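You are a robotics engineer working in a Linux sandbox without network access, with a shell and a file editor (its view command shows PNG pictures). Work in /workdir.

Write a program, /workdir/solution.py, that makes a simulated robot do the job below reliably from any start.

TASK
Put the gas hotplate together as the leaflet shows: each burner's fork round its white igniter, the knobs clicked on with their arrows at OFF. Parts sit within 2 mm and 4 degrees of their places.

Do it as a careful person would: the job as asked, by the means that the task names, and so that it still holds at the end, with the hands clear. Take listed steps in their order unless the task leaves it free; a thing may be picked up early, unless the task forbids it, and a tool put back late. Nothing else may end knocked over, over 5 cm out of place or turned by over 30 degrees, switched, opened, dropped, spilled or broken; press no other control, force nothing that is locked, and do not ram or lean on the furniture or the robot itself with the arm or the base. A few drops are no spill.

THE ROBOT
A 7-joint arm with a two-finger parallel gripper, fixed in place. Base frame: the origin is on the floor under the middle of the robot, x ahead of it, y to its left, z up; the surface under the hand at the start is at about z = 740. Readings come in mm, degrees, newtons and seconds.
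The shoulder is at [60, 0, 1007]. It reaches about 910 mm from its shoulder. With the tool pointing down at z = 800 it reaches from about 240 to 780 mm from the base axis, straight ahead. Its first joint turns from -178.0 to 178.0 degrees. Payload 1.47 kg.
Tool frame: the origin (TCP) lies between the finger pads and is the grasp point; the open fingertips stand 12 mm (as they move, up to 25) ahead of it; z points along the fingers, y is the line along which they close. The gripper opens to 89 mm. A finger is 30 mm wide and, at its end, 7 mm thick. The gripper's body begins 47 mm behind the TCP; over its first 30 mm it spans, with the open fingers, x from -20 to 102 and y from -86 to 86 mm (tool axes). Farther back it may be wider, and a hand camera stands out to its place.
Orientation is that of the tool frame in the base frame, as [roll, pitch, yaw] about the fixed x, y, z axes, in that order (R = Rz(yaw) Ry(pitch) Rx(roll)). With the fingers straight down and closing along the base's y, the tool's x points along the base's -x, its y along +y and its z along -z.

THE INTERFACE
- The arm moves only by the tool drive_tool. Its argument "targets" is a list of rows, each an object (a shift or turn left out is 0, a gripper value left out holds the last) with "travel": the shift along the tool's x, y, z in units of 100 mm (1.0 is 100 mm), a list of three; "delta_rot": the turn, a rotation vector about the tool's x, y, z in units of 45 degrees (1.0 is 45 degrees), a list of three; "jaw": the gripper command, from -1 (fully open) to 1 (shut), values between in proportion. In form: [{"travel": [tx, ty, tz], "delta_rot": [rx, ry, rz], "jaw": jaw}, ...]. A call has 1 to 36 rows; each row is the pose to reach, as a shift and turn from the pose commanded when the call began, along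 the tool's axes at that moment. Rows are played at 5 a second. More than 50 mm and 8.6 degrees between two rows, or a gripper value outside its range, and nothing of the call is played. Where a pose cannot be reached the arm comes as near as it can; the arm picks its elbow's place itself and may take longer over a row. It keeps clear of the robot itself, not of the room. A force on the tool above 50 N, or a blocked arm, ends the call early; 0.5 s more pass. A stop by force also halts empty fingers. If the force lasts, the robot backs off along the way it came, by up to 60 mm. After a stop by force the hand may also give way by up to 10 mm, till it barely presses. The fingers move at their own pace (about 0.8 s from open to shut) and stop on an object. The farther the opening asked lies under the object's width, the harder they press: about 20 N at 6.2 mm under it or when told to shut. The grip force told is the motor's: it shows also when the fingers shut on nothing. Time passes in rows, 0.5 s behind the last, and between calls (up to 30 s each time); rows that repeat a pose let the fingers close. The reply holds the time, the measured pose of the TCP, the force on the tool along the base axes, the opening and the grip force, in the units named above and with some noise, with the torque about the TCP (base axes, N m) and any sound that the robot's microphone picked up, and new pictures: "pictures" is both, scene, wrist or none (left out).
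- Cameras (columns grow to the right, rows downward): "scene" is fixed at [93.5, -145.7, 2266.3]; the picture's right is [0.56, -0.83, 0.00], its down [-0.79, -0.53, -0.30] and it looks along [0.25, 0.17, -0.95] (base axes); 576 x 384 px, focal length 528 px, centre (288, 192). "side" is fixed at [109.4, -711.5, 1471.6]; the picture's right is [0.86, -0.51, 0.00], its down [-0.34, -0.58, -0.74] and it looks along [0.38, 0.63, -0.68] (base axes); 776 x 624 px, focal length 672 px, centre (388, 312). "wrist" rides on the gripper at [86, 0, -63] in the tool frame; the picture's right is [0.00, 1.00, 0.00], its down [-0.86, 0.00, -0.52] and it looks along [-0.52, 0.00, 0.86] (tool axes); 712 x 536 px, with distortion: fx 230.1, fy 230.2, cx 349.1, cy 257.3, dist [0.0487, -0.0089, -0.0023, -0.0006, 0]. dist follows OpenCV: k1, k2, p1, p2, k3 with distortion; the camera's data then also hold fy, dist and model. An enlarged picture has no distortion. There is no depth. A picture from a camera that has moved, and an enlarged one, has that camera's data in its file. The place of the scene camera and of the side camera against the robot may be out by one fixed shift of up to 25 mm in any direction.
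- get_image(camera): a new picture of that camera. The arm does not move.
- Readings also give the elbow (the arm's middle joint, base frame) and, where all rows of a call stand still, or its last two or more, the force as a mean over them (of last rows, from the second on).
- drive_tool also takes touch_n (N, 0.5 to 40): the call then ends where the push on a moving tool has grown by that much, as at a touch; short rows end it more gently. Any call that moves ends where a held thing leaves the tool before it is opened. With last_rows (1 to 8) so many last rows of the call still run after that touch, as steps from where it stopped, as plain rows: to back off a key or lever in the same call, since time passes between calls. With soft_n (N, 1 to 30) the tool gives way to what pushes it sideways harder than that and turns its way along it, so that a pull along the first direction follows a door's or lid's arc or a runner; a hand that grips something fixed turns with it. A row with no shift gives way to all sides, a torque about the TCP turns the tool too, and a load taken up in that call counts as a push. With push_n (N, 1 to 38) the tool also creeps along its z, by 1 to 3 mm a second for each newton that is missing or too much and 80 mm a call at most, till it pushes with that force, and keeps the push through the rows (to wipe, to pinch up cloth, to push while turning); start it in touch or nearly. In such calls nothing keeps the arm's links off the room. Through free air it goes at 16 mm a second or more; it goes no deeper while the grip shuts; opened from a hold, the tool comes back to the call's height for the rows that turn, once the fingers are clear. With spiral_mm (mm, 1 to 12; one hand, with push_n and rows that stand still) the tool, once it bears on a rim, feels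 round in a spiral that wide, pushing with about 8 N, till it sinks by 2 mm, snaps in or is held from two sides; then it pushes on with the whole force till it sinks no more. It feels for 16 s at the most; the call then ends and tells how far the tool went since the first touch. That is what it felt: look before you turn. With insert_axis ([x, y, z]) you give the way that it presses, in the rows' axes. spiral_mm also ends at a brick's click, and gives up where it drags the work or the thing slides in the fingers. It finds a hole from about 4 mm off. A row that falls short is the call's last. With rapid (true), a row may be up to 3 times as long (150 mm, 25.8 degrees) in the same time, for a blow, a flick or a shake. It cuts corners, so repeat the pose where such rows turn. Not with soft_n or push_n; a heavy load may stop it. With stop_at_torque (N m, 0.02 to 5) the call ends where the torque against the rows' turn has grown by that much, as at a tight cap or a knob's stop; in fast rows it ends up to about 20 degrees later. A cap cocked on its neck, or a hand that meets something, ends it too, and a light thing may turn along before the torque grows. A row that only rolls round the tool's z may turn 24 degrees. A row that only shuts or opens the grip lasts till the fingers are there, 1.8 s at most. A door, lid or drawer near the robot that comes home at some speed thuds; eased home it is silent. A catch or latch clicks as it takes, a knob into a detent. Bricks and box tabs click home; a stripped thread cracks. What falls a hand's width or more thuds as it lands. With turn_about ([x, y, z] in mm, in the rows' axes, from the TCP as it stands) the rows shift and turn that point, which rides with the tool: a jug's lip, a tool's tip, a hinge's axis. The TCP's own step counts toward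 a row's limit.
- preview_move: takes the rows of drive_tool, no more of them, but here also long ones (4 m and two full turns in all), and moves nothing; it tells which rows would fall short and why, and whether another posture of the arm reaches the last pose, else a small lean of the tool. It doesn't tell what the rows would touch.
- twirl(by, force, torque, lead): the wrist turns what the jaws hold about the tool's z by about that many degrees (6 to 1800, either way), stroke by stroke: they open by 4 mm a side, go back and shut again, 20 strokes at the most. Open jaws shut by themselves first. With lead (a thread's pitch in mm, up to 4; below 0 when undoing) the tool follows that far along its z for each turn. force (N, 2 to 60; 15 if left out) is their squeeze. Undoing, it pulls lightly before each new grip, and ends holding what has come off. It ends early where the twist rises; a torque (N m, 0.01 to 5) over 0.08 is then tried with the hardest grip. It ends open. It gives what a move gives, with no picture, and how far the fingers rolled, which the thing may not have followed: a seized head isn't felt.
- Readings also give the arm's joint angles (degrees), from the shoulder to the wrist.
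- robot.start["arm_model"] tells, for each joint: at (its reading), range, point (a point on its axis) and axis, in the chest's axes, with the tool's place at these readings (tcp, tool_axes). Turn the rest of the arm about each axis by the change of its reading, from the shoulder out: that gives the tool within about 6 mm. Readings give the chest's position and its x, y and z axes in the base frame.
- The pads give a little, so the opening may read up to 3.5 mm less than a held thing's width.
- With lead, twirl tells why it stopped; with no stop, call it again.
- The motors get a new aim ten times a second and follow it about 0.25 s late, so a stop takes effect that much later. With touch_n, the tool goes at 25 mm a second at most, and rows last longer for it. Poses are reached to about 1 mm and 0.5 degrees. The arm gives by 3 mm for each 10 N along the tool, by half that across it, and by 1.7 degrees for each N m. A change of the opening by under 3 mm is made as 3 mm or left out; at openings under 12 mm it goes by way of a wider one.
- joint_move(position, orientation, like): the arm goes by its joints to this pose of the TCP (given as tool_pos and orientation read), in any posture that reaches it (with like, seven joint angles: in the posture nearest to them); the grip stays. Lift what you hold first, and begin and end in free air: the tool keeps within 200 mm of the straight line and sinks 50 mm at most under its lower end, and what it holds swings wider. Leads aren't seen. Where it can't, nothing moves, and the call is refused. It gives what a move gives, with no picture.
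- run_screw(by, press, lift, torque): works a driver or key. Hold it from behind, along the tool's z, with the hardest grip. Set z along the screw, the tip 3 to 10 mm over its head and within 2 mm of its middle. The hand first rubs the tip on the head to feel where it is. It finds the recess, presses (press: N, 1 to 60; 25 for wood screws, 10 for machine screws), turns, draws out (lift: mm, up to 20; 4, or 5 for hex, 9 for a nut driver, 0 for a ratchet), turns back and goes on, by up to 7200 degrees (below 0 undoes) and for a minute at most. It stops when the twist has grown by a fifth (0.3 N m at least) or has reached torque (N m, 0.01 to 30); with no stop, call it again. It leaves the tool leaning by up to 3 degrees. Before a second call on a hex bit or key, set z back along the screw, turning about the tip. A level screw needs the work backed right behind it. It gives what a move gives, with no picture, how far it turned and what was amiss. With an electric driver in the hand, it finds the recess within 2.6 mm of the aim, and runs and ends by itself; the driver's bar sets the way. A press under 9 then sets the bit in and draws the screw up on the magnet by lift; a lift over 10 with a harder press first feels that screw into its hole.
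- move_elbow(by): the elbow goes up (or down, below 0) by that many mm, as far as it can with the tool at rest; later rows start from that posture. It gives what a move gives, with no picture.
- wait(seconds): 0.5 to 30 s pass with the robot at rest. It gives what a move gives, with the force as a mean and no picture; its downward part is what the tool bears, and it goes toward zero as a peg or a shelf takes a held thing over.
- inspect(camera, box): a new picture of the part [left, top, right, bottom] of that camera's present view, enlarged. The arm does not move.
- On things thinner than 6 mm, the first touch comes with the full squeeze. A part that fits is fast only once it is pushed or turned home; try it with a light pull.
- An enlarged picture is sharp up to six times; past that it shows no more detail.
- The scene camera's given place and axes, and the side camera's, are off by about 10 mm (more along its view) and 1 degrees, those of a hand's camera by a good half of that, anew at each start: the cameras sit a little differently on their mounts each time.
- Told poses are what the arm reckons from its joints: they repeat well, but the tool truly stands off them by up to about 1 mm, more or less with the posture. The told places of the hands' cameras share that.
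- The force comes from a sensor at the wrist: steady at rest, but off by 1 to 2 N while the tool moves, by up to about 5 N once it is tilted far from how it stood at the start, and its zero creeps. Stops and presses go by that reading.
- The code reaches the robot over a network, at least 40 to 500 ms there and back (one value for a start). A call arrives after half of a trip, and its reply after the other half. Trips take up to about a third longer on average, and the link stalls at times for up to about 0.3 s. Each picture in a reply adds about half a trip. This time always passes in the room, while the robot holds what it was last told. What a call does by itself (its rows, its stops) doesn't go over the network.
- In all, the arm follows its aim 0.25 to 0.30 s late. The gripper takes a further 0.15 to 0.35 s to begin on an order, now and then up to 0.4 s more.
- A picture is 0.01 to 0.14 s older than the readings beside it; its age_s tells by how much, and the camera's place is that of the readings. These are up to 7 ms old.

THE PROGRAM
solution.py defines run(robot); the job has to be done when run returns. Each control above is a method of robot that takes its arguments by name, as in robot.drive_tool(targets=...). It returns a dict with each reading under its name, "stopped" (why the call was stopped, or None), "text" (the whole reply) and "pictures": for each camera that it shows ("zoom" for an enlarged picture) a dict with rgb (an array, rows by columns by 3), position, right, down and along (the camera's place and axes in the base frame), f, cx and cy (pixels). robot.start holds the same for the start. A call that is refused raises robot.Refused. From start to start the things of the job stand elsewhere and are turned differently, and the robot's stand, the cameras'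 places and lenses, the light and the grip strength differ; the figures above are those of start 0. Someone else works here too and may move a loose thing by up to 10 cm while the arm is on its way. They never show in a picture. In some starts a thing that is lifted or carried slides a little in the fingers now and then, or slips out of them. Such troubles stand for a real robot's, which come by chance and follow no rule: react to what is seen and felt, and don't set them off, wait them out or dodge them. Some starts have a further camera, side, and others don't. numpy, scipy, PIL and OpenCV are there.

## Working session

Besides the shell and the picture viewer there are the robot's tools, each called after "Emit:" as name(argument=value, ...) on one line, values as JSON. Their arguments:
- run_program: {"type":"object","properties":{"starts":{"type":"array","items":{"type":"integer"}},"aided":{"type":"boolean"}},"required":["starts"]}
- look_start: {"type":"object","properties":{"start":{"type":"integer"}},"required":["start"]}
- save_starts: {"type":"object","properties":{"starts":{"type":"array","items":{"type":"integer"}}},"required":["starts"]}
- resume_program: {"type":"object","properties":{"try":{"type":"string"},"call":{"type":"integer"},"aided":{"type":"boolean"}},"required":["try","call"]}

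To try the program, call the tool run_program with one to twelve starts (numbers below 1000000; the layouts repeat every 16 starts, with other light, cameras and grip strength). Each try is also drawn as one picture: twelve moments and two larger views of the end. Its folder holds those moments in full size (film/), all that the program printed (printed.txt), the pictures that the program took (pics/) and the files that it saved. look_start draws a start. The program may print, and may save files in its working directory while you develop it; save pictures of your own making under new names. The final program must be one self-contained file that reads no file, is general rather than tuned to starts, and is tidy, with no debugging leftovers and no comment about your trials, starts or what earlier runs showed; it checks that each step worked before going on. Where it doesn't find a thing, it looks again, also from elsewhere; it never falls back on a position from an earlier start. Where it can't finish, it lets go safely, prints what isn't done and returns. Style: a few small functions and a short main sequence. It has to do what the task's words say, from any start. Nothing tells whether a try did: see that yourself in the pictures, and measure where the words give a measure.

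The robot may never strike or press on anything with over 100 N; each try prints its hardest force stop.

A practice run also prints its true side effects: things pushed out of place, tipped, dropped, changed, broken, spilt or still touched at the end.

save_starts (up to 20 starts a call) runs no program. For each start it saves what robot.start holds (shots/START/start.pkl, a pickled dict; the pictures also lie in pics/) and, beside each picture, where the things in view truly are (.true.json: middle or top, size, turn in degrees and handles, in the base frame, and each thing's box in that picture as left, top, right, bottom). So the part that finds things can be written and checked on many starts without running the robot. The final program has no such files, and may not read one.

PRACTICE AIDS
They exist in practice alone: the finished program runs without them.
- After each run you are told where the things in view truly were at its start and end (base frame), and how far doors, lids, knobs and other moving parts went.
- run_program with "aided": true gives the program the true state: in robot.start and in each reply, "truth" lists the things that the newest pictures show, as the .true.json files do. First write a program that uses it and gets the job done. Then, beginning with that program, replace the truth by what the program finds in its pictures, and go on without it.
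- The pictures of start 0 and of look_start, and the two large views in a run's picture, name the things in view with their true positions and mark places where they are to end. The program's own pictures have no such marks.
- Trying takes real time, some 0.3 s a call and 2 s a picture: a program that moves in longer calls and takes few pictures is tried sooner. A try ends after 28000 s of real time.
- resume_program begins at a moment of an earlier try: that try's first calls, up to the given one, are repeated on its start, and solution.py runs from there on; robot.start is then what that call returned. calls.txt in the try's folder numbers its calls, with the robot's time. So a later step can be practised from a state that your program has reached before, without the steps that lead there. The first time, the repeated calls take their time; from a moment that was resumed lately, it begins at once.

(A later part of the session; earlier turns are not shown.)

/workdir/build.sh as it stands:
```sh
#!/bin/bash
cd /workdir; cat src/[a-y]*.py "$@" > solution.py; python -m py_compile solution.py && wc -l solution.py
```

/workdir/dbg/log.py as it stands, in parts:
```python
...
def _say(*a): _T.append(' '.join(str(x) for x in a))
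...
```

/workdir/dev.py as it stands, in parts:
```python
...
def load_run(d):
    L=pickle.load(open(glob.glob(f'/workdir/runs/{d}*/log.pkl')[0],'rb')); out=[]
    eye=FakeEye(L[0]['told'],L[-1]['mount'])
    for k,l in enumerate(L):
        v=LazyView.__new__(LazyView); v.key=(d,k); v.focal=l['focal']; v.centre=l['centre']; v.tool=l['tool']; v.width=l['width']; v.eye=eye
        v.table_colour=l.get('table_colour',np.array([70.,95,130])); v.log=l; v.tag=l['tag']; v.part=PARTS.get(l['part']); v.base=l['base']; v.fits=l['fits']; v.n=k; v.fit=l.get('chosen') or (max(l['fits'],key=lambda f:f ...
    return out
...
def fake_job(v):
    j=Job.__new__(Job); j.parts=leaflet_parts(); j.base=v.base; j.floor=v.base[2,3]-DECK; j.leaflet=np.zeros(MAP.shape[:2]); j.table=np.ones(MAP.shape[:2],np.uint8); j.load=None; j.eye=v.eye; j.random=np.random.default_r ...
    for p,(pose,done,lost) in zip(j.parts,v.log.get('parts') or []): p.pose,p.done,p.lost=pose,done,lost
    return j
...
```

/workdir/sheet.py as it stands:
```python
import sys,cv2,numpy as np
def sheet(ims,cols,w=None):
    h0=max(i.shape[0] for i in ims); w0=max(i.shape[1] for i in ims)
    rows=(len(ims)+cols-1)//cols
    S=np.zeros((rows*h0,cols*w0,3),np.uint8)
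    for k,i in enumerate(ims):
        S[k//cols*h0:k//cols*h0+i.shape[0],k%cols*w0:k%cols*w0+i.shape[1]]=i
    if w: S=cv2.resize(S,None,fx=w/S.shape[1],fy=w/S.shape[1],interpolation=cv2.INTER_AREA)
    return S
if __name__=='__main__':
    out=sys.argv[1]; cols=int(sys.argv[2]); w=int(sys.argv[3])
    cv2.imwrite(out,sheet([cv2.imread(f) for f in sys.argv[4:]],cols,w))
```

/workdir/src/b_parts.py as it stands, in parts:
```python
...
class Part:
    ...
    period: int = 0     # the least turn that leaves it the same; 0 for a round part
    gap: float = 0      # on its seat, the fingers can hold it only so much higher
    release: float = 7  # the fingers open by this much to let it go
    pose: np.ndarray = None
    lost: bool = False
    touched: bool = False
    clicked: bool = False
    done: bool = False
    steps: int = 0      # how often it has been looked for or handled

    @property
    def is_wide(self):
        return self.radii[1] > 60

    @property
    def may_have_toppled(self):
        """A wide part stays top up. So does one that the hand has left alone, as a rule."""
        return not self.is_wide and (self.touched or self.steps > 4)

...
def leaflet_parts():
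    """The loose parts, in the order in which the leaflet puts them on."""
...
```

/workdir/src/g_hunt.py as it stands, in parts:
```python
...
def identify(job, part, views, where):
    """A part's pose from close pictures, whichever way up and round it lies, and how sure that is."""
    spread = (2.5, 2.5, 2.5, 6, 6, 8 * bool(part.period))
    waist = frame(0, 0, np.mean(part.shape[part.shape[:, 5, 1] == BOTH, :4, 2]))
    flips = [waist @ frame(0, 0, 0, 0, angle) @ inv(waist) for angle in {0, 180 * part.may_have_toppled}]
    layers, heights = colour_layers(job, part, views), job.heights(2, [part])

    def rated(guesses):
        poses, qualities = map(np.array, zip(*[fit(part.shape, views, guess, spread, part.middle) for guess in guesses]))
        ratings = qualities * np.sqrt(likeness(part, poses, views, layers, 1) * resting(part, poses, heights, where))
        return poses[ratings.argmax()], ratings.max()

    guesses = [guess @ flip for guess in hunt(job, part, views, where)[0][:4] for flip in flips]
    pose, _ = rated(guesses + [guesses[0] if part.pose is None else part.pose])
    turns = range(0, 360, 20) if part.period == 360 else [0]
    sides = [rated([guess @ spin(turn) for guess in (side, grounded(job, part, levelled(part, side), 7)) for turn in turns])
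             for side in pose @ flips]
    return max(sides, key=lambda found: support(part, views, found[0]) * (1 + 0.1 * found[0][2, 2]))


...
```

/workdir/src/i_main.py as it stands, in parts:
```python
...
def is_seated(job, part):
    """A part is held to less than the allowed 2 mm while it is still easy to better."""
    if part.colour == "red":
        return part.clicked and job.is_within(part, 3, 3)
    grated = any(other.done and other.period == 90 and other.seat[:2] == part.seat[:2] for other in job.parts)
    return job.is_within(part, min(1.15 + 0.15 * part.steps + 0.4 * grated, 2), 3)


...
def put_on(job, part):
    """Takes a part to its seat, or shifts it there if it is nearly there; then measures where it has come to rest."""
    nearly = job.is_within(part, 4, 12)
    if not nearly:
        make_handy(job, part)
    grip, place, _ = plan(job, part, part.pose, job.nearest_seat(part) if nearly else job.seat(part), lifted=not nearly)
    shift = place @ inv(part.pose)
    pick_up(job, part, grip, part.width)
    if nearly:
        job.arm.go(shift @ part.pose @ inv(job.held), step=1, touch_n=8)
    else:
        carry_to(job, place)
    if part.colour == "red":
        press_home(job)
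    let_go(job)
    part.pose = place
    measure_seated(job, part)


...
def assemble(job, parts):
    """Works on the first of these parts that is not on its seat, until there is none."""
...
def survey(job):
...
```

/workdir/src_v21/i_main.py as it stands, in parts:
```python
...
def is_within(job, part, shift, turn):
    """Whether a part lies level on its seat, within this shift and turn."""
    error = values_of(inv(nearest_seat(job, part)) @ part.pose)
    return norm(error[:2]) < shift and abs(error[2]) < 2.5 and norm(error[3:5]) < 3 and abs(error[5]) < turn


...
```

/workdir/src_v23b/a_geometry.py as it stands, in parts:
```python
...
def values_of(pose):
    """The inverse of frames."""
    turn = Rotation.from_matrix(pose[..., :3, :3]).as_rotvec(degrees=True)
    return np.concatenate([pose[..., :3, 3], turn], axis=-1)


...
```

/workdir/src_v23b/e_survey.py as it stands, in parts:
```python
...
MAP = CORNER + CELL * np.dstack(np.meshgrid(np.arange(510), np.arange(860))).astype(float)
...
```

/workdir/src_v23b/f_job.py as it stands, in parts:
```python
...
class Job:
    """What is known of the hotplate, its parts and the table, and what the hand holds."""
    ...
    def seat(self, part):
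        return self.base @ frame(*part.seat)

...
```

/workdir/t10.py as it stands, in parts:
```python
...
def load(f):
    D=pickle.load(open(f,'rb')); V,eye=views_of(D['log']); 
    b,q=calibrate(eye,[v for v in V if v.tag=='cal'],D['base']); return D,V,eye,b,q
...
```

```bash
cd /workdir && export OMP_NUM_THREADS=1 OPENBLAS_NUM_THREADS=1; sed -i 's/for angle in {0, 180 \* part.may_have_toppled}\]/for angle in ([0, 180] if part.may_have_toppled else [0])]/' src/g_hunt.py && sed -i 's/p.pose,p.done,p.lost=pose,done,lost/p.pose,p.done,p.lost,p.touched=pose,done,lost,True/' dev.py && cat t23.py && cat > t52.py <<'E'
from dev import *
V=load_run('032_start226'); views=[V[k] for k in (31,32,33)]
j=fake_job(V[33]); p=j.parts[0]; p.touched=False
where=norm(MAP-[497,581],axis=-1)<140
P,r=identify(j,p,views,where); print(values_of(P),r)
E
python t52.py; tail -5 t26.out; time python t26.py | tail -30
```

```text
from dev import *
import sys,time
from multiprocessing import Pool
cv2.setNumThreads(1)
C=pickle.load(open('cases.pkl','rb'))
H={'drip':7,'large burner body':15.6,'small burner body':14.5,'crown':10.5,'flame ring':8.5,'disc':7,'cap':7,'grate':33.8,'knob':13.6}
def cen(p,P): return apply(P,[(0,-6.05*('body' in p.name),[b for a,b in H.items() if a in p.name][0])])[...,0,:]
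@functools.lru_cache(2)
def tab(run):
    V=load_run(run); return table_and_leaflet(V[:5],V[-1].base)
def setup(i):
    c=C[i]; V=load_run(c['run']); views=[V[k] for k in c['wide']]; j=fake_job(views[0]); j.table,j.leaflet=tab(c['run']); part=j.parts[views[0].log['index']]
    where=np.uint8(j.table); cv2.fillConvexPoly(where,cells(apply(j.base,np.c_[OUTLINE,np.zeros(4)])),1)
    return c,V,views,j,part,where>0
def one(i):
    c,V,views,j,part,where=setup(i); t0=time.time(); t=c['truth']
    P,s=hunt(j,part,views,where); d=norm(cen(part,P)-t['centre'],axis=1); ok=np.flatnonzero(d<part.radii[1]*.3+8)
    k=ok[0] if len(ok) else -1; wrong=np.flatnonzero(d>part.radii[1]*.3+8)
    return i,k,'%d %s tilt %d rank %d d %.0f lean %.0f s %.2f wrong %.2f  %.0fs'%(i,part.name,t['tilt'],k,d[k],lean(P[k]),s[k],s[wrong[0]] if len(wrong) else 0,time.time()-t0),abs(min(lean(P[k]),180-lean(P[k]))-min(t['tilt'],180-t['tilt'])),d[k]
if __name__=='__main__':
    ids=[int(a) for a in sys.argv[1:]] or range(len(C))
    with Pool(2) as p:
        R=p.map(one,ids,chunksize=4)
    for i,k,m,dt,d in R:
        if k!=0 or dt>12 or d>7 or len(sys.argv)>1: print(m)
    print('first',sum(r[1]==0 for r in R),'of',len(R))
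[497.29 579.82 738.7    0.82  -0.71  -4.77] 0.4077754645413626
ok  34 large drip ring tilt 0 | d 1.3 lean 0 yaw 0 r 0.49 | [(179, 0.92, 262), (0, 0.49, 317)] 8s
ok  35 small drip ring tilt 0 | d 1.9 lean 0 yaw 0 r 0.41 | [(178, 0.56, 218), (0, 0.41, 376)] 8s
ok  54 small drip ring tilt 5 | d 1.7 lean 4 yaw 0 r 0.56 | [(175, 0.84, 230), (4, 0.56, 313)] 9s
BAD 76 large grate tilt 0 | d 61.1 lean 0 yaw 1 r 0.85 | [(0, 0.85, 408), (168, 0.09, -84)] 10s
71 73
ok  18 large drip ring tilt 4 | d 1.3 lean 4 yaw 0 r 0.43 |  9s
ok  27 small burner disc tilt 74 | d 0.9 lean 75 yaw 0 r 0.42 |  8s
BAD 76 large grate tilt 0 | d 61.1 lean 0 yaw 1 r 0.85 |  8s
72 73
real	9m10.552s
user	17m50.412s
sys	0m10.565s
```

```bash
cd /workdir && cp -r src src_v24 && cat > dbg/regrate.py <<'E'


def _run(robot):
    job = Job(robot)
    survey(job)
    assemble(job, job.parts[:10])
    assemble(job, job.parts)
    print('assembled', job.arm.reply['time'])
    _say('== AGAIN')
    job.parts[7].done = job.parts[9].done = False
    assemble(job, job.parts)
    print('again', job.arm.reply['time'])
E
./build.sh dbg/log.py dbg/regrate.py
```

```text
1651 solution.py
```

Emit:
run_program(starts=[226,238,243,244,245,246,247,248], aided=true)

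```text
start 226: the program ran to its end; ended at 1672 s after 1137 calls; force stops 0; side effects: none; picture: runs/033_start226/film.png
truly, at the start (base frame, mm): hotplate base middle [419.0, 110.0, 789.0], turned -89.0 degrees; large drip ring middle [457.0, 499.0, 747.0], turned -109.0 degrees; large burner body middle [706.0, 320.0, 756.0], turned -87.0 degrees; large flame ring middle [676.0, 198.0, 748.0], turned -98.0 degrees; black ring cap middle [686.0, -33.0, 747.0], turned -158.0 degrees; inner flame crown middle [408.0, 671.0, 750.0], turned -67.0 degrees; inner burner disc middle [301.0, 614.0, 747.0], turned -25.0 degrees; large grate middle [737.0, 534.0, 774.0], turned -121.0 degrees; small drip ring middle [348.0, -218.0, 747.0], turned -81.0 degrees; small burner body middle [723.0, -167.0, 755.0], turned -175.0 degrees; small flame ring middle [727.0, -333.0, 748.0], turned 114.0 degrees; small burner disc middle [515.0, -421.0, 747.0], turned 78.0 degrees; small grate middle [570.0, -232.0, 774.0], turned -87.0 degrees; red gas knob middle [311.0, -341.0, 754.0], turned -103.0 degrees; red gas knob middle [418.0, -437.0, 754.0], turned 29.0 degrees; red gas knob middle [429.0, -347.0, 754.0], turned 104.0 degrees
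truly, at the end (base frame, mm): hotplate base middle [419.0, 110.0, 789.0], turned -89.0 degrees; large drip ring middle [444.0, 221.0, 807.0], turned -127.0 degrees; large burner body middle [438.0, 221.0, 822.0], turned -88.0 degrees; large flame ring middle [444.0, 221.0, 834.0], turned -87.0 degrees; black ring cap middle [444.0, 222.0, 843.0], turned -127.0 degrees; inner flame crown middle [444.0, 221.0, 836.0], turned -115.0 degrees; inner burner disc middle [444.0, 221.0, 847.0], turned -64.0 degrees; large grate middle [444.0, 221.0, 834.0], turned 1.0 degrees; small drip ring middle [450.0, -14.0, 807.0], turned -39.0 degrees; small burner body middle [444.0, -14.0, 821.0], turned -89.0 degrees; small flame ring middle [450.0, -15.0, 834.0], turned 166.0 degrees; small burner disc middle [449.0, -14.0, 843.0], turned 120.0 degrees; small grate middle [451.0, -14.0, 834.0], turned 1.0 degrees; red gas knob middle [294.0, 167.0, 817.0], turned -89.0 degrees; red gas knob middle [298.0, -18.0, 817.0], turned -89.0 degrees; red gas knob middle [292.0, 267.0, 817.0], turned -88.0 degrees
Trying again: the fingers did not close on the red gas knob
assembled 1174.0
again 1670.7

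start 238: the program ran to its end; ended at 1939 s after 1127 calls; force stops 0; side effects: none; picture: runs/033_start238/film.png
truly, at the start (base frame, mm): hotplate base middle [433.0, 69.0, 789.0], turned -89.0 degrees; large drip ring middle [400.0, 447.0, 747.0], turned -99.0 degrees; large burner body middle [743.0, 239.0, 756.0], turned 92.0 degrees; large flame ring middle [675.0, 115.0, 748.0], turned -97.0 degrees; black ring cap middle [731.0, -9.0, 747.0], turned -88.0 degrees; inner flame crown middle [417.0, 669.0, 750.0], turned 144.0 degrees; inner burner disc middle [381.0, 599.0, 747.0], turned 136.0 degrees; large grate middle [666.0, 525.0, 774.0], turned -167.0 degrees; small drip ring middle [483.0, -473.0, 747.0], turned -179.0 degrees; small burner body middle [709.0, -233.0, 755.0], turned 100.0 degrees; small flame ring middle [718.0, -134.0, 748.0], turned -48.0 degrees; small burner disc middle [642.0, -463.0, 747.0], turned 89.0 degrees; small grate middle [560.0, -300.0, 774.0], turned -92.0 degrees; red gas knob middle [289.0, -485.0, 754.0], turned 12.0 degrees; red gas knob middle [370.0, -297.0, 754.0], turned 77.0 degrees; red gas knob middle [438.0, -323.0, 754.0], turned -112.0 degrees
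truly, at the end (base frame, mm): hotplate base middle [433.0, 69.0, 789.0], turned -89.0 degrees; large drip ring middle [459.0, 181.0, 807.0], turned -129.0 degrees; large burner body middle [452.0, 180.0, 822.0], turned -88.0 degrees; large flame ring middle [459.0, 180.0, 834.0], turned -86.0 degrees; black ring cap middle [460.0, 180.0, 843.0], turned -57.0 degrees; inner flame crown middle [458.0, 181.0, 836.0], turned 93.0 degrees; inner burner disc middle [459.0, 181.0, 847.0], turned 101.0 degrees; large grate middle [459.0, 180.0, 834.0], turned 91.0 degrees; small drip ring middle [462.0, -55.0, 807.0], turned -146.0 degrees; small burner body middle [457.0, -55.0, 821.0], turned -90.0 degrees; small flame ring middle [463.0, -54.0, 834.0], turned -47.0 degrees; small burner disc middle [463.0, -55.0, 843.0], turned 137.0 degrees; small grate middle [463.0, -54.0, 834.0], turned 1.0 degrees; red gas knob middle [312.0, -58.0, 817.0], turned -89.0 degrees; red gas knob middle [307.0, 227.0, 817.0], turned -89.0 degrees; red gas knob middle [308.0, 127.0, 817.0], turned -89.0 degrees
Trying again: the fingers met something on their way to the black ring cap
Trying again: the arm did not get to its goal: stopped in row 7: the held thing left the tool; the commanded pose is now the measured one
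assembled 1393.3
again 1936.0

start 243: the program ran to its end; ended at 1712 s after 949 calls; force stops 0; side effects: none; picture: runs/033_start243/film.png
truly, at the start (base frame, mm): hotplate base middle [436.0, 80.0, 789.0], turned -91.0 degrees; large drip ring middle [375.0, 462.0, 747.0], turned -120.0 degrees; large burner body middle [699.0, 301.0, 756.0], turned -67.0 degrees; large flame ring middle [687.0, 102.0, 748.0], turned -89.0 degrees; black ring cap middle [695.0, -30.0, 747.0], turned -85.0 degrees; inner flame crown middle [431.0, 628.0, 750.0], turned 170.0 degrees; inner burner disc middle [304.0, 662.0, 747.0], turned 22.0 degrees; large grate middle [648.0, 533.0, 774.0], turned -65.0 degrees; small drip ring middle [445.0, -269.0, 747.0], turned -91.0 degrees; small burner body middle [652.0, -290.0, 755.0], turned -97.0 degrees; small flame ring middle [751.0, -386.0, 748.0], turned 16.0 degrees; small burner disc middle [807.0, -119.0, 747.0], turned 161.0 degrees; small grate middle [589.0, -460.0, 774.0], turned -98.0 degrees; red gas knob middle [348.0, -395.0, 754.0], turned 71.0 degrees; red gas knob middle [356.0, -485.0, 754.0], turned 45.0 degrees; red gas knob middle [439.0, -383.0, 754.0], turned -42.0 degrees
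truly, at the end (base frame, mm): hotplate base middle [436.0, 80.0, 789.0], turned -91.0 degrees; large drip ring middle [465.0, 189.0, 807.0], turned -141.0 degrees; large burner body middle [459.0, 190.0, 822.0], turned -91.0 degrees; large flame ring middle [466.0, 191.0, 834.0], turned -73.0 degrees; black ring cap middle [466.0, 190.0, 843.0], turned -58.0 degrees; inner flame crown middle [465.0, 190.0, 836.0], turned 140.0 degrees; inner burner disc middle [465.0, 190.0, 847.0], turned -31.0 degrees; large grate middle [466.0, 190.0, 834.0], turned -1.0 degrees; small drip ring middle [461.0, -45.0, 807.0], turned -61.0 degrees; small burner body middle [455.0, -45.0, 821.0], turned -91.0 degrees; small flame ring middle [461.0, -45.0, 834.0], turned 74.0 degrees; small burner disc middle [461.0, -45.0, 843.0], turned 149.0 degrees; small grate middle [461.0, -46.0, 834.0], turned 179.0 degrees; red gas knob middle [315.0, 242.0, 817.0], turned -91.0 degrees; red gas knob middle [310.0, -43.0, 817.0], turned -91.0 degrees; red gas knob middle [313.0, 142.0, 817.0], turned -91.0 degrees
Trying again: the arm did not get to its goal: stopped in row 6: the held thing left the tool; the commanded pose is now the measured one
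assembled 1176.3
again 1708.7

start 244: the program ran to its end; ended at 1337 s after 951 calls; force stops 0; side effects: none; picture: runs/033_start244/film.png
truly, at the start (base frame, mm): hotplate base middle [439.0, 85.0, 789.0], turned -91.0 degrees; large drip ring middle [378.0, 445.0, 747.0], turned -77.0 degrees; large burner body middle [694.0, 253.0, 756.0], turned -65.0 degrees; large flame ring middle [701.0, 114.0, 748.0], turned -87.0 degrees; black ring cap middle [720.0, -60.0, 747.0], turned 88.0 degrees; inner flame crown middle [422.0, 663.0, 750.0], turned 89.0 degrees; inner burner disc middle [393.0, 590.0, 747.0], turned -91.0 degrees; large grate middle [672.0, 486.0, 774.0], turned -133.0 degrees; small drip ring middle [364.0, -250.0, 747.0], turned -108.0 degrees; small burner body middle [722.0, -280.0, 755.0], turned -34.0 degrees; small flame ring middle [804.0, -185.0, 748.0], turned -61.0 degrees; small burner disc middle [710.0, -411.0, 747.0], turned -5.0 degrees; small grate middle [558.0, -265.0, 774.0], turned -97.0 degrees; red gas knob middle [350.0, -389.0, 754.0], turned -178.0 degrees; red gas knob middle [377.0, -516.0, 754.0], turned 49.0 degrees; red gas knob middle [456.0, -444.0, 754.0], turned -26.0 degrees
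truly, at the end (base frame, mm): hotplate base middle [440.0, 85.0, 789.0], turned -91.0 degrees; large drip ring middle [468.0, 194.0, 807.0], turned -96.0 degrees; large burner body middle [462.0, 195.0, 822.0], turned -91.0 degrees; large flame ring middle [468.0, 195.0, 834.0], turned -77.0 degrees; black ring cap middle [469.0, 195.0, 843.0], turned 119.0 degrees; inner flame crown middle [468.0, 194.0, 836.0], turned 38.0 degrees; inner burner disc middle [468.0, 195.0, 847.0], turned -120.0 degrees; large grate middle [469.0, 195.0, 834.0], turned 180.0 degrees; small drip ring middle [466.0, -40.0, 807.0], turned -69.0 degrees; small burner body middle [460.0, -41.0, 821.0], turned -90.0 degrees; small flame ring middle [466.0, -41.0, 834.0], turned -91.0 degrees; small burner disc middle [465.0, -42.0, 843.0], turned -15.0 degrees; small grate middle [466.0, -41.0, 834.0], turned 179.0 degrees; red gas knob middle [315.0, -39.0, 817.0], turned -91.0 degrees; red gas knob middle [317.0, 146.0, 817.0], turned -91.0 degrees; red gas knob middle [318.0, 246.0, 817.0], turned -91.0 degrees
Trying again: the arm did not get to its goal: stopped in row 7: the held thing left the tool; the commanded pose is now the measured one
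assembled 879.0
again 1336.2

start 245: the program ran to its end; ended at 1111 s after 749 calls; force stops 0; side effects: none; picture: runs/033_start245/film.png
truly, at the start (base frame, mm): hotplate base middle [418.0, 79.0, 789.0], turned -92.0 degrees; large drip ring middle [365.0, 453.0, 747.0], turned 178.0 degrees; large burner body middle [699.0, 203.0, 756.0], turned -169.0 degrees; large flame ring middle [696.0, 52.0, 748.0], turned -100.0 degrees; black ring cap middle [718.0, -73.0, 747.0], turned -179.0 degrees; inner flame crown middle [451.0, 594.0, 750.0], turned 125.0 degrees; inner burner disc middle [328.0, 622.0, 747.0], turned -24.0 degrees; large grate middle [630.0, 487.0, 774.0], turned 118.0 degrees; small drip ring middle [382.0, -284.0, 747.0], turned -22.0 degrees; small burner body middle [847.0, -240.0, 755.0], turned 153.0 degrees; small flame ring middle [771.0, -371.0, 748.0], turned 70.0 degrees; small burner disc middle [638.0, -205.0, 747.0], turned 98.0 degrees; small grate middle [602.0, -396.0, 774.0], turned 57.0 degrees; red gas knob middle [309.0, -459.0, 754.0], turned 91.0 degrees; red gas knob middle [421.0, -513.0, 754.0], turned -165.0 degrees; red gas knob middle [372.0, -428.0, 754.0], turned 56.0 degrees
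truly, at the end (base frame, mm): hotplate base middle [418.0, 79.0, 789.0], turned -92.0 degrees; large drip ring middle [449.0, 188.0, 807.0], turned 147.0 degrees; large burner body middle [443.0, 189.0, 822.0], turned -92.0 degrees; large flame ring middle [449.0, 189.0, 834.0], turned -82.0 degrees; black ring cap middle [449.0, 188.0, 843.0], turned -151.0 degrees; inner flame crown middle [449.0, 188.0, 836.0], turned 92.0 degrees; inner burner disc middle [450.0, 188.0, 847.0], turned -67.0 degrees; large grate middle [448.0, 188.0, 834.0], turned -2.0 degrees; small drip ring middle [442.0, -46.0, 807.0], turned 6.0 degrees; small burner body middle [436.0, -46.0, 821.0], turned -92.0 degrees; small flame ring middle [442.0, -46.0, 834.0], turned 128.0 degrees; small burner disc middle [443.0, -46.0, 843.0], turned 107.0 degrees; small grate middle [443.0, -47.0, 834.0], turned -2.0 degrees; red gas knob middle [291.0, -42.0, 817.0], turned -91.0 degrees; red gas knob middle [296.0, 142.0, 817.0], turned -92.0 degrees; red gas knob middle [299.0, 242.0, 817.0], turned -91.0 degrees
assembled 721.0
again 1110.4

start 246: the program ran to its end; ended at 1238 s after 787 calls; force stops 0; side effects: none; picture: runs/033_start246/film.png
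truly, at the start (base frame, mm): hotplate base middle [425.0, 22.0, 789.0], turned -88.0 degrees; large drip ring middle [360.0, 376.0, 747.0], turned -91.0 degrees; large burner body middle [724.0, 208.0, 756.0], turned 118.0 degrees; large flame ring middle [669.0, 71.0, 748.0], turned -91.0 degrees; black ring cap middle [725.0, -76.0, 747.0], turned -125.0 degrees; inner flame crown middle [535.0, 560.0, 750.0], turned 15.0 degrees; inner burner disc middle [384.0, 575.0, 747.0], turned 157.0 degrees; large grate middle [634.0, 406.0, 774.0], turned -175.0 degrees; small drip ring middle [328.0, -322.0, 747.0], turned -102.0 degrees; small burner body middle [677.0, -252.0, 755.0], turned -111.0 degrees; small flame ring middle [458.0, -306.0, 748.0], turned -13.0 degrees; small burner disc middle [823.0, -329.0, 747.0], turned -126.0 degrees; small grate middle [614.0, -469.0, 774.0], turned -1.0 degrees; red gas knob middle [364.0, -458.0, 754.0], turned -37.0 degrees; red gas knob middle [385.0, -525.0, 754.0], turned -46.0 degrees; red gas knob middle [451.0, -439.0, 754.0], turned -115.0 degrees
truly, at the end (base frame, mm): hotplate base middle [425.0, 22.0, 789.0], turned -88.0 degrees; large drip ring middle [450.0, 133.0, 807.0], turned -120.0 degrees; large burner body middle [444.0, 133.0, 822.0], turned -88.0 degrees; large flame ring middle [450.0, 134.0, 834.0], turned -78.0 degrees; black ring cap middle [450.0, 133.0, 843.0], turned -103.0 degrees; inner flame crown middle [450.0, 134.0, 836.0], turned 7.0 degrees; inner burner disc middle [450.0, 134.0, 847.0], turned 118.0 degrees; large grate middle [450.0, 133.0, 834.0], turned -88.0 degrees; small drip ring middle [456.0, -101.0, 807.0], turned -72.0 degrees; small burner body middle [451.0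, -102.0, 821.0], turned -89.0 degrees; small flame ring middle [457.0, -101.0, 834.0], turned 9.0 degrees; small burner disc middle [456.0, -101.0, 843.0], turned -165.0 degrees; small grate middle [457.0, -102.0, 834.0], turned 2.0 degrees; red gas knob middle [300.0, 79.0, 817.0], turned -89.0 degrees; red gas knob middle [305.0, -106.0, 817.0], turned -88.0 degrees; red gas knob middle [297.0, 179.0, 817.0], turned -89.0 degrees
assembled 821.8
again 1236.6

start 247: the program ran to its end; ended at 1624 s after 874 calls; force stops 0; side effects: none; picture: runs/033_start247/film.png
truly, at the start (base frame, mm): hotplate base middle [445.0, 70.0, 789.0], turned -90.0 degrees; large drip ring middle [387.0, 418.0, 747.0], turned -88.0 degrees; large burner body middle [719.0, 216.0, 756.0], turned -72.0 degrees; large flame ring middle [715.0, 71.0, 748.0], turned -176.0 degrees; black ring cap middle [745.0, -53.0, 747.0], turned -86.0 degrees; inner flame crown middle [323.0, 631.0, 750.0], turned 63.0 degrees; inner burner disc middle [437.0, 578.0, 747.0], turned -140.0 degrees; large grate middle [679.0, 541.0, 774.0], turned 68.0 degrees; small drip ring middle [360.0, -275.0, 747.0], turned -1.0 degrees; small burner body middle [712.0, -168.0, 755.0], turned 96.0 degrees; small flame ring middle [856.0, -231.0, 748.0], turned -48.0 degrees; small burner disc middle [720.0, -312.0, 747.0], turned 151.0 degrees; small grate middle [562.0, -332.0, 774.0], turned -84.0 degrees; red gas knob middle [436.0, -524.0, 754.0], turned 40.0 degrees; red gas knob middle [351.0, -467.0, 754.0], turned 25.0 degrees; red gas knob middle [498.0, -508.0, 754.0], turned -31.0 degrees
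truly, at the end (base frame, mm): hotplate base middle [445.0, 70.0, 789.0], turned -90.0 degrees; large drip ring middle [474.0, 180.0, 807.0], turned -118.0 degrees; large burner body middle [468.0, 180.0, 822.0], turned -90.0 degrees; large flame ring middle [473.0, 180.0, 834.0], turned -155.0 degrees; black ring cap middle [473.0, 181.0, 843.0], turned -75.0 degrees; inner flame crown middle [474.0, 180.0, 836.0], turned 13.0 degrees; inner burner disc middle [474.0, 180.0, 847.0], turned -180.0 degrees; large grate middle [473.0, 181.0, 834.0], turned 0.0 degrees; small drip ring middle [473.0, -54.0, 807.0], turned 28.0 degrees; small burner body middle [467.0, -55.0, 821.0], turned -91.0 degrees; small flame ring middle [474.0, -55.0, 834.0], turned 11.0 degrees; small burner disc middle [473.0, -55.0, 843.0], turned 171.0 degrees; small grate middle [473.0, -55.0, 834.0], turned 180.0 degrees; red gas knob middle [322.0, -55.0, 817.0], turned -90.0 degrees; red gas knob middle [322.0, 230.0, 817.0], turned -90.0 degrees; red gas knob middle [322.0, 130.0, 817.0], turned -90.0 degrees
assembled 1115.2
again 1620.7

start 248: the program ran to its end; ended at 1873 s after 1230 calls; force stops 0; side effects: none; picture: runs/033_start248/film.png
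truly, at the start (base frame, mm): hotplate base middle [421.0, 23.0, 789.0], turned -92.0 degrees; large drip ring middle [400.0, 424.0, 747.0], turned 22.0 degrees; large burner body middle [735.0, 213.0, 756.0], turned -81.0 degrees; large flame ring middle [678.0, 77.0, 748.0], turned -96.0 degrees; black ring cap middle [748.0, -57.0, 747.0], turned -95.0 degrees; inner flame crown middle [375.0, 588.0, 750.0], turned 161.0 degrees; inner burner disc middle [298.0, 590.0, 747.0], turned 171.0 degrees; large grate middle [657.0, 398.0, 774.0], turned 96.0 degrees; small drip ring middle [375.0, -317.0, 747.0], turned -1.0 degrees; small burner body middle [677.0, -210.0, 755.0], turned -113.0 degrees; small flame ring middle [829.0, -216.0, 748.0], turned 140.0 degrees; small burner disc middle [725.0, -314.0, 747.0], turned -113.0 degrees; small grate middle [582.0, -483.0, 774.0], turned -90.0 degrees; red gas knob middle [349.0, -471.0, 754.0], turned 179.0 degrees; red gas knob middle [460.0, -527.0, 754.0], turned -159.0 degrees; red gas knob middle [499.0, -352.0, 754.0], turned 18.0 degrees
truly, at the end (base frame, mm): hotplate base middle [421.0, 23.0, 789.0], turned -92.0 degrees; large drip ring middle [453.0, 132.0, 807.0], turned -9.0 degrees; large burner body middle [446.0, 132.0, 822.0], turned -91.0 degrees; large flame ring middle [453.0, 133.0, 834.0], turned -78.0 degrees; black ring cap middle [453.0, 133.0, 843.0], turned -95.0 degrees; inner flame crown middle [453.0, 132.0, 836.0], turned 108.0 degrees; inner burner disc middle [453.0, 132.0, 847.0], turned 119.0 degrees; large grate middle [453.0, 132.0, 834.0], turned -2.0 degrees; small drip ring middle [446.0, -103.0, 807.0], turned 26.0 degrees; small burner body middle [440.0, -103.0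, 821.0], turned -93.0 degrees; small flame ring middle [446.0, -103.0, 834.0], turned 108.0 degrees; small burner disc middle [446.0, -103.0, 843.0], turned -91.0 degrees; small grate middle [446.0, -103.0, 834.0], turned -92.0 degrees; red gas knob middle [303.0, 186.0, 817.0], turned -92.0 degrees; red gas knob middle [294.0, -98.0, 817.0], turned -92.0 degrees; red gas knob middle [300.0, 86.0, 817.0], turned -92.0 degrees
Trying again: the arm did not get to its goal: stopped in row 9: the held thing left the tool; the commanded pose is now the measured one
Trying again: the arm did not get to its goal: stopped in row 5: the held thing left the tool; the commanded pose is now the measured one
Trying again: the arm did not get to its goal: stopped in row 6: the held thing left the tool; the commanded pose is now the measured one
assembled 1357.1
again 1870.7
```

```bash
cd /workdir && export OMP_NUM_THREADS=1 OPENBLAS_NUM_THREADS=1; ./rec.sh 033 330; python t48.py 033; cat rec.sh
```

```text
--- runs/033_start226

 inner burner disc BAD [ 0.4 1.8 0.1 0.4 -0.4 -0. ] OK
 small burner disc OK R[small burner disc] OK
 red gas knob!! pick_up the fingers did not close on knob F#307(495,-409,740) [-1.4 0.6 0.1] tilt 0/0 R[red gas knob] OK
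 AGAIN
 large grate A tool 6 roll -118 part lean 0 drop -0
 small grate A tool 0 roll 109 part lean 0 drop -0
 large grate F#501(588,-340,740) [-1.2 -0. 0.3] tilt 0/0 R[large grate, small grate] OK
 small grate F#586(474,504,740) [ 0. -0.8 0.3] tilt 0/0 R[small grate] OK
--- runs/033_start238

 inner burner disc BAD [ 0.5 1.4 -0. 0.2 -0.3 -0. ] OK
 black ring cap BAD [ 1.3 -0.6 -0. -0.1 0.2 -0. ]!! pick_up the fingers met something on their way to cap F#146(459,180,835) [-0.4 0.1 -0.9] tilt 0/0 R[black ring cap]
 small burner disc BAD [ 1.3 0.2 -0. -0.2 -0.3 0. ] OK
 large grate BAD [ 1.2 0.6 0.3 0.1 0.1 -0. ] OK
 red gas knob!! travel @ 7 slip F#325(288,-444,738) [-0.9 0.3 -1.8] tilt 0/0 R[red gas knob] OK
 AGAIN
 large grate A tool 1 roll -87 part lean 0 drop 0
 small grate A tool 1 roll 102 part lean 0 drop -0
 large grate F#499(612,-321,738) [-1.1 -0.4 -1.6] tilt 0/0 R[large grate, small grate] OK
 small grate F#584(500,481,738) [-0.1 0.1 -1.6] tilt 0/0 R[small grate] OK
--- runs/033_start243

 large flame ring BAD [ 0.9 -1. 0.6 -0.1 -0.5 0. ] OK
 inner burner disc!! travel @ 6 slip A tool 12 roll -119 part lean 0 drop -0 F#126(303,653,739) [-0.5 0.5 -0.3] tilt 0/0 R[inner burner disc] OK
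 AGAIN
 large grate A tool 4 roll 89 part lean 0 drop 0
 small grate A tool 1 roll -106 part lean 0 drop -0
 large grate F#374(505,-361,739) [ 1.2 0.1 -0.5] tilt 0/0 R[large grate, small grate] OK
 small grate F#449(414,513,739) [-0.1 0.8 -0.5] tilt 0/0 R[small grate] OK
--- runs/033_start244

 inner flame crown BAD [0.2 1.4 0. 0.2 0.1 0. ] OK
 inner burner disc BAD [ 0.7 1.3 0. 0. -0.5 -0. ] OK
 black ring cap!! travel @ 7 slip F#129(702,-49,739) [-0.8 0.6 -0.2] tilt 0/0 R[black ring cap] OK
 AGAIN
 large grate A tool 3 roll 120 part lean 0 drop 0
 small grate A tool 1 roll -114 part lean 0 drop -0
 large grate F#360(520,-336,739) [-0.4 -0.1 -0.4] tilt 0/0 R[large grate, small grate] OK
 small grate F#445(434,528,739) [-0.3 0.4 -0.4] tilt 0/0 R[small grate] OK
--- runs/033_start245

 inner burner disc BAD [ 0.4 1.5 0. 0.2 -0.5 -0. ] OK
 AGAIN
 large grate A tool 6 roll -15 part lean 0 drop 0
 small grate A tool 0 roll -105 part lean 0 drop -0
 large grate F#260(423,-355,740) [-0.3 0.1 -0.1] tilt 0/0 R[large grate, small grate] OK
 small grate F#325(470,518,740) [-0.3 -0.9 -0.1] tilt 0/0 R[small grate] OK
--- runs/033_start246

 AGAIN
 large grate A tool 6 roll 75 part lean 0 drop -1
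 small grate A tool 0 roll 99 part lean 0 drop -0
 large grate F#302(457,-408,740) [-0.4 -0.2 0.3] tilt 0/0 R[large grate, small grate] OK
 small grate F#367(507,464,740) [ 0.7 -0.2 0.3] tilt 0/0 R[small grate] OK
--- runs/033_start247

 inner flame crown BAD [ 0.5 1.3 0. 0.3 -0.3 -0. ] OK
 small flame ring BAD [ 1.3 -0.1 0.1 0.3 0.1 0. ] OK
 inner burner disc BAD [ 0.8 1.3 -0. 0.2 -0.3 -0. ] OK
 small burner disc BAD [ 1.5 0.1 -0. -0.1 -0.5 0. ] OK
 AGAIN
 large grate A tool 5 roll 30 part lean 0 drop 0
 small grate A tool 0 roll -120 part lean 0 drop -0
 large grate F#341(500,-348,740) [0.4 0.3 0.1] tilt 0/0 R[large grate, small grate] OK
 small grate F#406(414,494,740) [-0.4 0.1 0.1] tilt 0/0 R[small grate] OK
--- runs/033_start248

 small burner disc!! travel @ 9 slip A tool 20 roll -16 part lean 0 drop -0 F#110(643,-242,740) [-0.3 -0.5 0.1] tilt 0/0 R[small burner disc] OK R[inner burner disc]
 small grate!! lift_clear @ 5 slip F#286(578,-481,740) [-0.6 -0. -0.1] tilt 0/0 R[small grate] OK
 red gas knob!! travel @ 6 slip F#380(446,-483,740) [-0.3 -0.1 -0.3] tilt 0/0 R[red gas knob] OK
 AGAIN
 large grate A tool 6 roll -47 part lean 0 drop -0
 small grate A tool 0 roll -8 part lean 0 drop -0
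 large grate F#564(452,-400,740) [-0.4 0.2 -0.1] tilt 0/0 R[large grate, small grate] OK
 small grate F#639(394,420,740) [ 0.8 -0.7 -0.1] tilt 0/0 R[small grate] OK
033_start226 yaw  0.11 [-0.1 -1.  -0.1 -0.5]  worst 2.0 small grate, 1.7 black ring cap
033_start238 yaw -0.23 [-0.3  0.7 -0.3 -0.2] -> [-0.8 -0.1 -0.8 -0.7]  worst 1.5 inner flame crown, 1.5 black ring cap
033_start243 yaw  0.11 [-0.7 -0.1 -0.7  0.4]  worst 1.8 large flame ring, 1.1 large grate
033_start244 yaw -0.07 [-0.2 -0.4 -0.2 -0.7]  worst 1.9 small burner disc, 0.7 large drip ring
033_start245 yaw  0.07 [-0.5 -0.  -0.5  0.2]  worst 1.6 inner burner disc, 1.3 small burner disc
033_start246 yaw  0.01 [-0.3  0.1 -0.3  0.1]  worst 1.5 small flame ring, 1.2 small burner body
033_start247 yaw  0.06 [-0.3  0.  -0.3  0.3]  worst 1.2 small flame ring, 1.2 large burner body
033_start248 yaw  0.08 [-0.1  0.2 -0.1  0.5]  worst 1.5 large flame ring, 1.5 black ring cap
#!/bin/bash
for d in runs/$1*; do echo "--- $d"; grep -E "^==|DROP|REFOUND|!!|SKIP|seated|TURN|ASIDE|REVIEW|Trace|Error" $d/log.txt | grep -v "on purpose" | grep -v 'REVIEW open: \[\]' | sed -E -e 's/ +/ /g' -e 's/REFOUND (#[0-9]+) \[ ?([0-9-]+)[^ ]* ([0-9-]+)[^ ]* ([0-9]+)[^]]*\] ERR/F\1(\2,\3,\4)/' -e 's/DROP at \[[^]]*\]/D/' -e 's/ASIDE \[[^]]*\]/A/' -e 's/TURN grip tool lean/T/' -e 's/ seated True.*/ OK/' -e 's/ seated False/ BAD/' -e 's/the arm did not get to its goal: //' -e 's/; the commanded.*//' -e 's/SKIPPED.*/SKIP/' -e 's/the (large|small|inner|black|red) [a-z]+( (ring|body|crown|disc|cap|knob))? //' -e 's/stopped in row/@/' -e 's/: the held thing left the tool/ slip/' -e 's/ yaw [0-9.-]+//' -e "s/REVIEW open: /R/" -e "s/'//g" | tr -d '\n' | sed 's/==/\n/g' | grep -vE "^ [a-z ]+ OK$" | cut -c1-${2:-600}; done
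```

```bash
cd /workdir && export OMP_NUM_THREADS=1 OPENBLAS_NUM_THREADS=1; cat t49.py; python t49.py 032 033; grep -E "seated|fit" runs/033_start226/log.txt | tail -22 | cut -c1-170
```

```text
# belief error (part relative to seat) against truth, last review
from t48 import *
R=[]
for d in sorted(sum([glob.glob(f'runs/{r}_*') for r in sys.argv[1:]],[])):
    L=pickle.load(open(d+'/log.pkl','rb')); T=max((l['truth'] for l in L[-10:][::-1] if l['truth']),key=len)
    b1=L[-1]['base']; tb=true_base(T,b1)
    if tb is None or '021_start200' in d: continue
    row=[];bel=[]
    for p,(pose,done,lost) in zip(leaflet_parts(),L[-1]['parts']):
        t=[t for t in T if t['name']==p.name]
        if 'knob' in p.name or not t: row.append((np.nan,)*2); bel.append((np.nan,)*2); continue
        l=apply(inv(tb),[t[0]['centre']])[0,:2]+(0,6.05*('body' in p.name))-p.seat[:2]
        m=(inv(b1)@pose)[:2,3]-p.seat[:2]
        row.append(m-l); bel.append(m)
    R.append((d,np.array(row),np.array(bel)))
pickle.dump(R,open('t49.pkl','wb'))
A=np.array([r[1] for r in R]); Bl=np.array([r[2] for r in R]); names=[p.name for p in leaflet_parts()]
for k,n in enumerate(names[:12]): print('%-20s'%n,'meas-true mean',np.nanmean(A[:,k],0),'sd',np.nanstd(A[:,k],0),' belief mean',np.nanmean(Bl[:,k],0),'rms %.2f'%np.sqrt(np.nanmean((Bl[:,k]**2).sum(-1))),'true rms %.2f'%np.sqrt(np.nanmean(((Bl-A)[:,k]**2).sum(-1))))
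for nm,ids in(('large',[0,7,8,10]),('small',[1,9,11])):
    m=np.nanmean(A[:,ids],1); print(nm,'systematic sd',m.std(0),'scatter',np.nanstd(A[:,ids]-m[:,None],axis=(0,1))*np.sqrt(len(ids)/(len(ids)-1)),'largest',np.sort(norm(m,axis=1))[-8:])
large drip ring      meas-true mean [-0.25 -0.12] sd [0.4  0.37]  belief mean [-0.46  0.22] rms 0.81 true rms 0.93
small drip ring      meas-true mean [ 0.16 -0.05] sd [0.34 0.26]  belief mean [-0.37  0.11] rms 0.72 true rms 0.93
large burner body    meas-true mean [ 0.44 -0.12] sd [0.52 0.63]  belief mean [-0.04  0.1 ] rms 0.54 true rms 0.77
small burner body    meas-true mean [ 0.02 -0.62] sd [0.49 0.59]  belief mean [-0.08 -0.01] rms 0.53 true rms 0.87
inner flame crown    meas-true mean [0.11 0.14] sd [0.52 0.91]  belief mean [-0.25  0.25] rms 0.85 true rms 0.90
large flame ring     meas-true mean [ 0.08 -0.03] sd [0.5  0.66]  belief mean [-0.67  0.37] rms 0.90 true rms 1.14
small flame ring     meas-true mean [ 0.07 -0.14] sd [0.65 0.71]  belief mean [-0.16  0.33] rms 0.72 true rms 1.02
inner burner disc    meas-true mean [ 0.43 -0.31] sd [0.26 0.27]  belief mean [0.14 0.03] rms 0.63 true rms 0.92
black ring cap       meas-true mean [ 0.15 -0.17] sd [0.36 0.29]  belief mean [-0.52  0.47] rms 1.04 true rms 1.24
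small burner disc    meas-true mean [ 0.1  -0.15] sd [0.33 0.44]  belief mean [-0.05 -0.06] rms 0.70 true rms 0.95
large grate          meas-true mean [ 0.11 -0.12] sd [0.27 0.36]  belief mean [-0.41  0.37] rms 0.87 true rms 1.02
small grate          meas-true mean [ 0.08 -0.08] sd [0.38 0.33]  belief mean [-0.06  0.63] rms 0.92 true rms 1.17
large systematic sd [0.17 0.22] scatter [0.42 0.29] largest [0.27 0.29 0.32 0.33 0.42 0.47 0.54 0.54]
small systematic sd [0.24 0.26] scatter [0.31 0.3 ] largest [0.27 0.28 0.32 0.42 0.49 0.56 0.56 0.66]
  fit review black ring cap #622 q0.72 s2 d[-0.   0.  -0.6  0.   0.3  0. ] ERR [-1.  -0.3  0.4] tilt 0/0 [443.  221.7 836.4]
  fit review large grate #627 q0.81 s2 d[ 0.   0.   0.1 -0.   0.   0. ] ERR [-0.5 -0.2  0.7] tilt 0/0 yaw 0.2 [443.6 220.8 800.9]
  fit review small drip ring #632 q0.61 s2 d[ 0. -0. -0. -0.  0. -0.] ERR [-0.8 -0.4  1.5] tilt 0/0 [449.2 -14.4 801.5]
  fit review small burner disc #637 q0.88 s2 d[ 0.   0.  -0.5 -0.  -0.1  0. ] ERR [-0.8 -0.7  0.6] tilt 0/0 [448.3 -14.6 836.6]
  fit measure  #642 q0.86 s3 d[-0.2 -0.2  0.2  0.   0.   0. ] ERR [-0.2 -0.9  0.5] tilt 0/0 yaw -0.2 [473.8 504.1 740.7]
  fit measure_load  #643 q0.82 s4 d[ 0.   0.1  0.2 -0.1  0.2  0.1] ERR [-0.3 -1.3  0.5] tilt 0/0 yaw 0.5 [474.7 503.9 785.7]
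  fit measure_load  #644 q0.65 s4 d[ 0.1 -0.1 -0.1 -0.  -0.1  0.1] ERR [-1.2 -0.6  0.5] tilt 0/0 yaw 0.4 [449.  -14.5 909.7]
  fit put_on  #645 q0.84 s2 d[-0.1  1.3  0.4  0.1  0.   0. ] ERR [-1.3 -0.4  0.8] tilt 0/0 yaw 0.4 [449.8 -14.4 801. ]
  fit put_on  #655 q0.83 s2 d[-0.1  1.2  0.4  0.   0.  -0. ] ERR [-1.2 -0.4  0.8] tilt 0/0 yaw 0.4 [449.8 -14.4 801. ]
  seated True [-0.1  1.2  0.4  0.   0.  -0. ]
  fit review red gas knob #660 q0.92 s2 d[0.1 0.  0.1 0.  0.  0. ] ERR [-1.2 -0.1  0.5] tilt 0/0 yaw -0.4 [290.9 267.  803.9]
  fit review red gas knob #665 q0.91 s2 d[ 0.   0.  -0.1 -0.1  0.  -0. ] ERR [-0.7 -0.3  0.6] tilt 0/0 yaw 0.1 [293.4 166.8 804. ]
  fit review red gas knob #670 q0.92 s2 d[ 0.   0.  -0.1  0.  -0.  -0.1] ERR [-0.3 -0.   0.8] tilt 0/0 yaw 0.2 [297.8 -18.1 804.2]
  fit review large drip ring #675 q0.57 s2 d[-0.  -0.1 -0.1 -0.1  0.  -0. ] ERR [-0.7  0.3  1.2] tilt 1/0 [443.4 221.2 801.2]
  fit review inner burner disc #680 q0.96 s2 d[ 0.  -0.1 -0.8 -0.  -0.  -0. ] ERR [-1.2 -1.   0.2] tilt 0/0 [442.8 220.  840.2]
  fit review black ring cap #685 q0.68 s2 d[ 0.2 -0.1 -0.4  0.1 -0.4  0. ] ERR [-0.9 -0.3  0.7] tilt 0/0 [443.1 221.7 836.7]
  fit review black ring cap #695 q0.70 s2 d[ 0.  -0.  -0.5  0.1 -0.1  0. ] ERR [-1.  -0.4  0.5] tilt 0/0 [443.  221.7 836.5]
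  fit review large grate #700 q0.80 s2 d[ 0.   0.  -0.1 -0.  -0.  -0. ] ERR [-0.5 -0.2  0.6] tilt 0/0 yaw 0.2 [443.5 220.8 800.8]
  fit review small drip ring #705 q0.57 s2 d[-0.  -0.  -0.3  0.1  0.1  0. ] ERR [-0.8 -0.4  1.2] tilt 0/0 [449.2 -14.4 801.2]
  fit review small burner disc #710 q0.89 s2 d[-0.  -0.  -0.9 -0.   0.  -0. ] ERR [-0.8 -0.7  0.2] tilt 0/0 [448.3 -14.7 836.2]
  fit review small grate #715 q0.84 s2 d[-0.1  0.1 -0.2  0.1  0.   0. ] ERR [-1.2 -0.3  0.6] tilt 0/0 yaw 0.4 [449.8 -14.3 800.8]
  fit review small grate #725 q0.83 s2 d[-0.1 -0.  -0.2  0.  -0.   0. ] ERR [-1.3 -0.3  0.6] tilt 0/0 yaw 0.4 [449.8 -14.3 800.8]
```

```bash
cd /workdir && export OMP_NUM_THREADS=1 OPENBLAS_NUM_THREADS=1; python t49.py 021 022 023 025 030 032 033 > /dev/null; cat > t53.py <<'E'
import pickle,numpy as np
from dev import *
R=pickle.load(open('t49.pkl','rb')); names=[p.name for p in leaflet_parts()]
A=np.array([r[1] for r in R]); B=np.array([r[2] for r in R]); T=B-A
print(len(R))
for k,n in enumerate(names[:12]):
    e=norm(T[:,k],axis=1); o=np.argsort(-np.nan_to_num(e))[:5]
    print('%-18s'%n,'mean',np.nanmean(T[:,k],0),'sd',np.nanstd(T[:,k],0),' '.join('%s:%.1f(%.1f)'%(R[i][0][5:8]+'/'+R[i][0][-3:],e[i],norm(B[i,k])) for i in o))
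E
python t53.py; python - <<'E'
import pickle
L=pickle.load(open('/workdir/runs/033_start226/log.pkl','rb'))
print(L[680]['truth'][:4]); print(L[680]['focal'],L[680]['centre'])
E
```

```text
62
large drip ring    mean [0.06 0.05] sd [0.64 0.51] 032/238:1.5(1.1) 033/238:1.5(1.0) 021/208:1.3(0.8) 023/224:1.3(0.6) 030/240:1.3(0.8)
small drip ring    mean [-0.37  0.07] sd [0.47 0.66] 025/210:1.6(1.0) 023/231:1.6(0.6) 021/203:1.5(0.3) 032/213:1.3(0.8) 022/213:1.3(0.3)
large burner body  mean [-0.26  0.22] sd [0.41 0.43] 030/239:1.4(0.2) 033/247:1.2(0.4) 025/215:1.2(1.1) 021/201:1.0(0.1) 032/240:1.0(0.5)
small burner body  mean [-0.19  0.44] sd [0.43 0.46] 030/241:1.5(0.1) 030/232:1.5(0.3) 021/207:1.3(0.4) 023/229:1.3(0.6) 022/213:1.3(0.4)
inner flame crown  mean [-0.21  0.34] sd [0.53 0.54] 023/229:1.7(0.2) 032/238:1.5(1.2) 033/238:1.5(1.0) 030/238:1.5(0.9) 022/217:1.5(0.7)
large flame ring   mean [-0.4   0.13] sd [0.55 0.6 ] 030/238:2.0(1.0) 033/243:1.8(1.3) 032/240:1.7(0.7) 033/248:1.5(1.0) 025/215:1.5(0.4)
small flame ring   mean [-0.18  0.47] sd [0.52 0.64] 021/210:2.0(1.1) 025/235:1.5(0.8) 033/246:1.5(0.5) 023/224:1.4(0.3) 030/238:1.4(0.3)
inner burner disc  mean [-0.21  0.31] sd [0.81 0.67] 030/239:2.2(1.4) 023/230:2.1(1.5) 023/226:2.0(1.0) 023/229:1.8(0.6) 030/238:1.6(1.1)
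black ring cap     mean [-0.37  0.18] sd [0.65 0.77] 025/215:2.3(1.1) 030/238:2.0(1.3) 032/213:2.0(1.3) 023/226:1.9(0.8) 032/240:1.7(1.6)
small burner disc  mean [-0.2  0.4] sd [0.58 0.73] 022/213:2.7(1.3) 022/223:2.1(1.1) 022/216:2.1(1.2) 021/210:2.0(1.2) 033/244:1.9(1.3)
large grate        mean [-0.42  0.34] sd [0.57 0.69] 023/225:2.0(0.9) 022/213:1.8(1.1) 025/229:1.8(0.5) 023/226:1.7(0.7) 021/205:1.6(1.4)
small grate        mean [-0.09  0.58] sd [0.47 0.67] 022/213:2.1(1.1) 025/210:2.0(1.1) 033/226:2.0(1.3) 032/238:1.9(1.3) 023/224:1.4(0.9)
[{'name': 'hotplate base', 'centre': [419.0, 110.0, 789.0], 'size': [460.0, 331.0, 97.0], 'yaw': -89.0, 'tilt': 0, 'foot_top_z': [740.0, 837.0]}, {'name': 'large drip ring', 'centre': [444.0, 221.0, 807.0], 'size': [178.0, 178.0, 14.0], 'yaw': -127.0, 'tilt': 0, 'foot_top_z': [800.0, 814.0]}, {'name': 'large burner body', 'centre': [438.0, 221.0, 822.0], 'size': [100.0, 112.0, 32.0], 'yaw': -88.0, 'tilt': 0, 'foot_top_z': [806.0, 838.0]}, {'name': 'large flame ring', 'centre': [444.0, 221.0, 834.0], 'size': [96.0, 96.0, 17.0], 'yaw': -87.0, 'tilt': 0, 'foot_top_z': [825.0, 842.0]}]
1455.4 [415.8 605.7]
```

```bash
cd /workdir && python - <<'E'
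def sub(f,a,b):
    s=open(f).read(); assert s.count(a)==1,(f,a,s.count(a)); open(f,'w').write(s.replace(a,b))
sub('src/b_parts.py','''    steps: int = 0      # how often it has been looked for or handled
''','''    steps: int = 0      # how often it has been looked for or handled
    shifts: int = 0     # how often it has been shifted on its seat
''')
sub('src/i_main.py','''    grated = any(other.done and other.period == 90 and other.seat[:2] == part.seat[:2] for other in job.parts)
    return job.is_within(part, min(1.15 + 0.15 * part.steps + 0.4 * grated, 2), 3)
''','''    grated = part.period != 90 and any(other.done and other.period == 90 for other in job.parts)
    return job.is_within(part, min(1.25 + 0.15 * part.shifts + 0.35 * grated, 2), 3)
''')
sub('src/i_main.py','''    nearly = job.is_within(part, 4, 12)
    if not nearly:
''','''    nearly = job.is_within(part, 4, 12)
    part.shifts += nearly
    if not nearly:
''')
E
./build.sh dbg/log.py
```

```text
1641 solution.py
```

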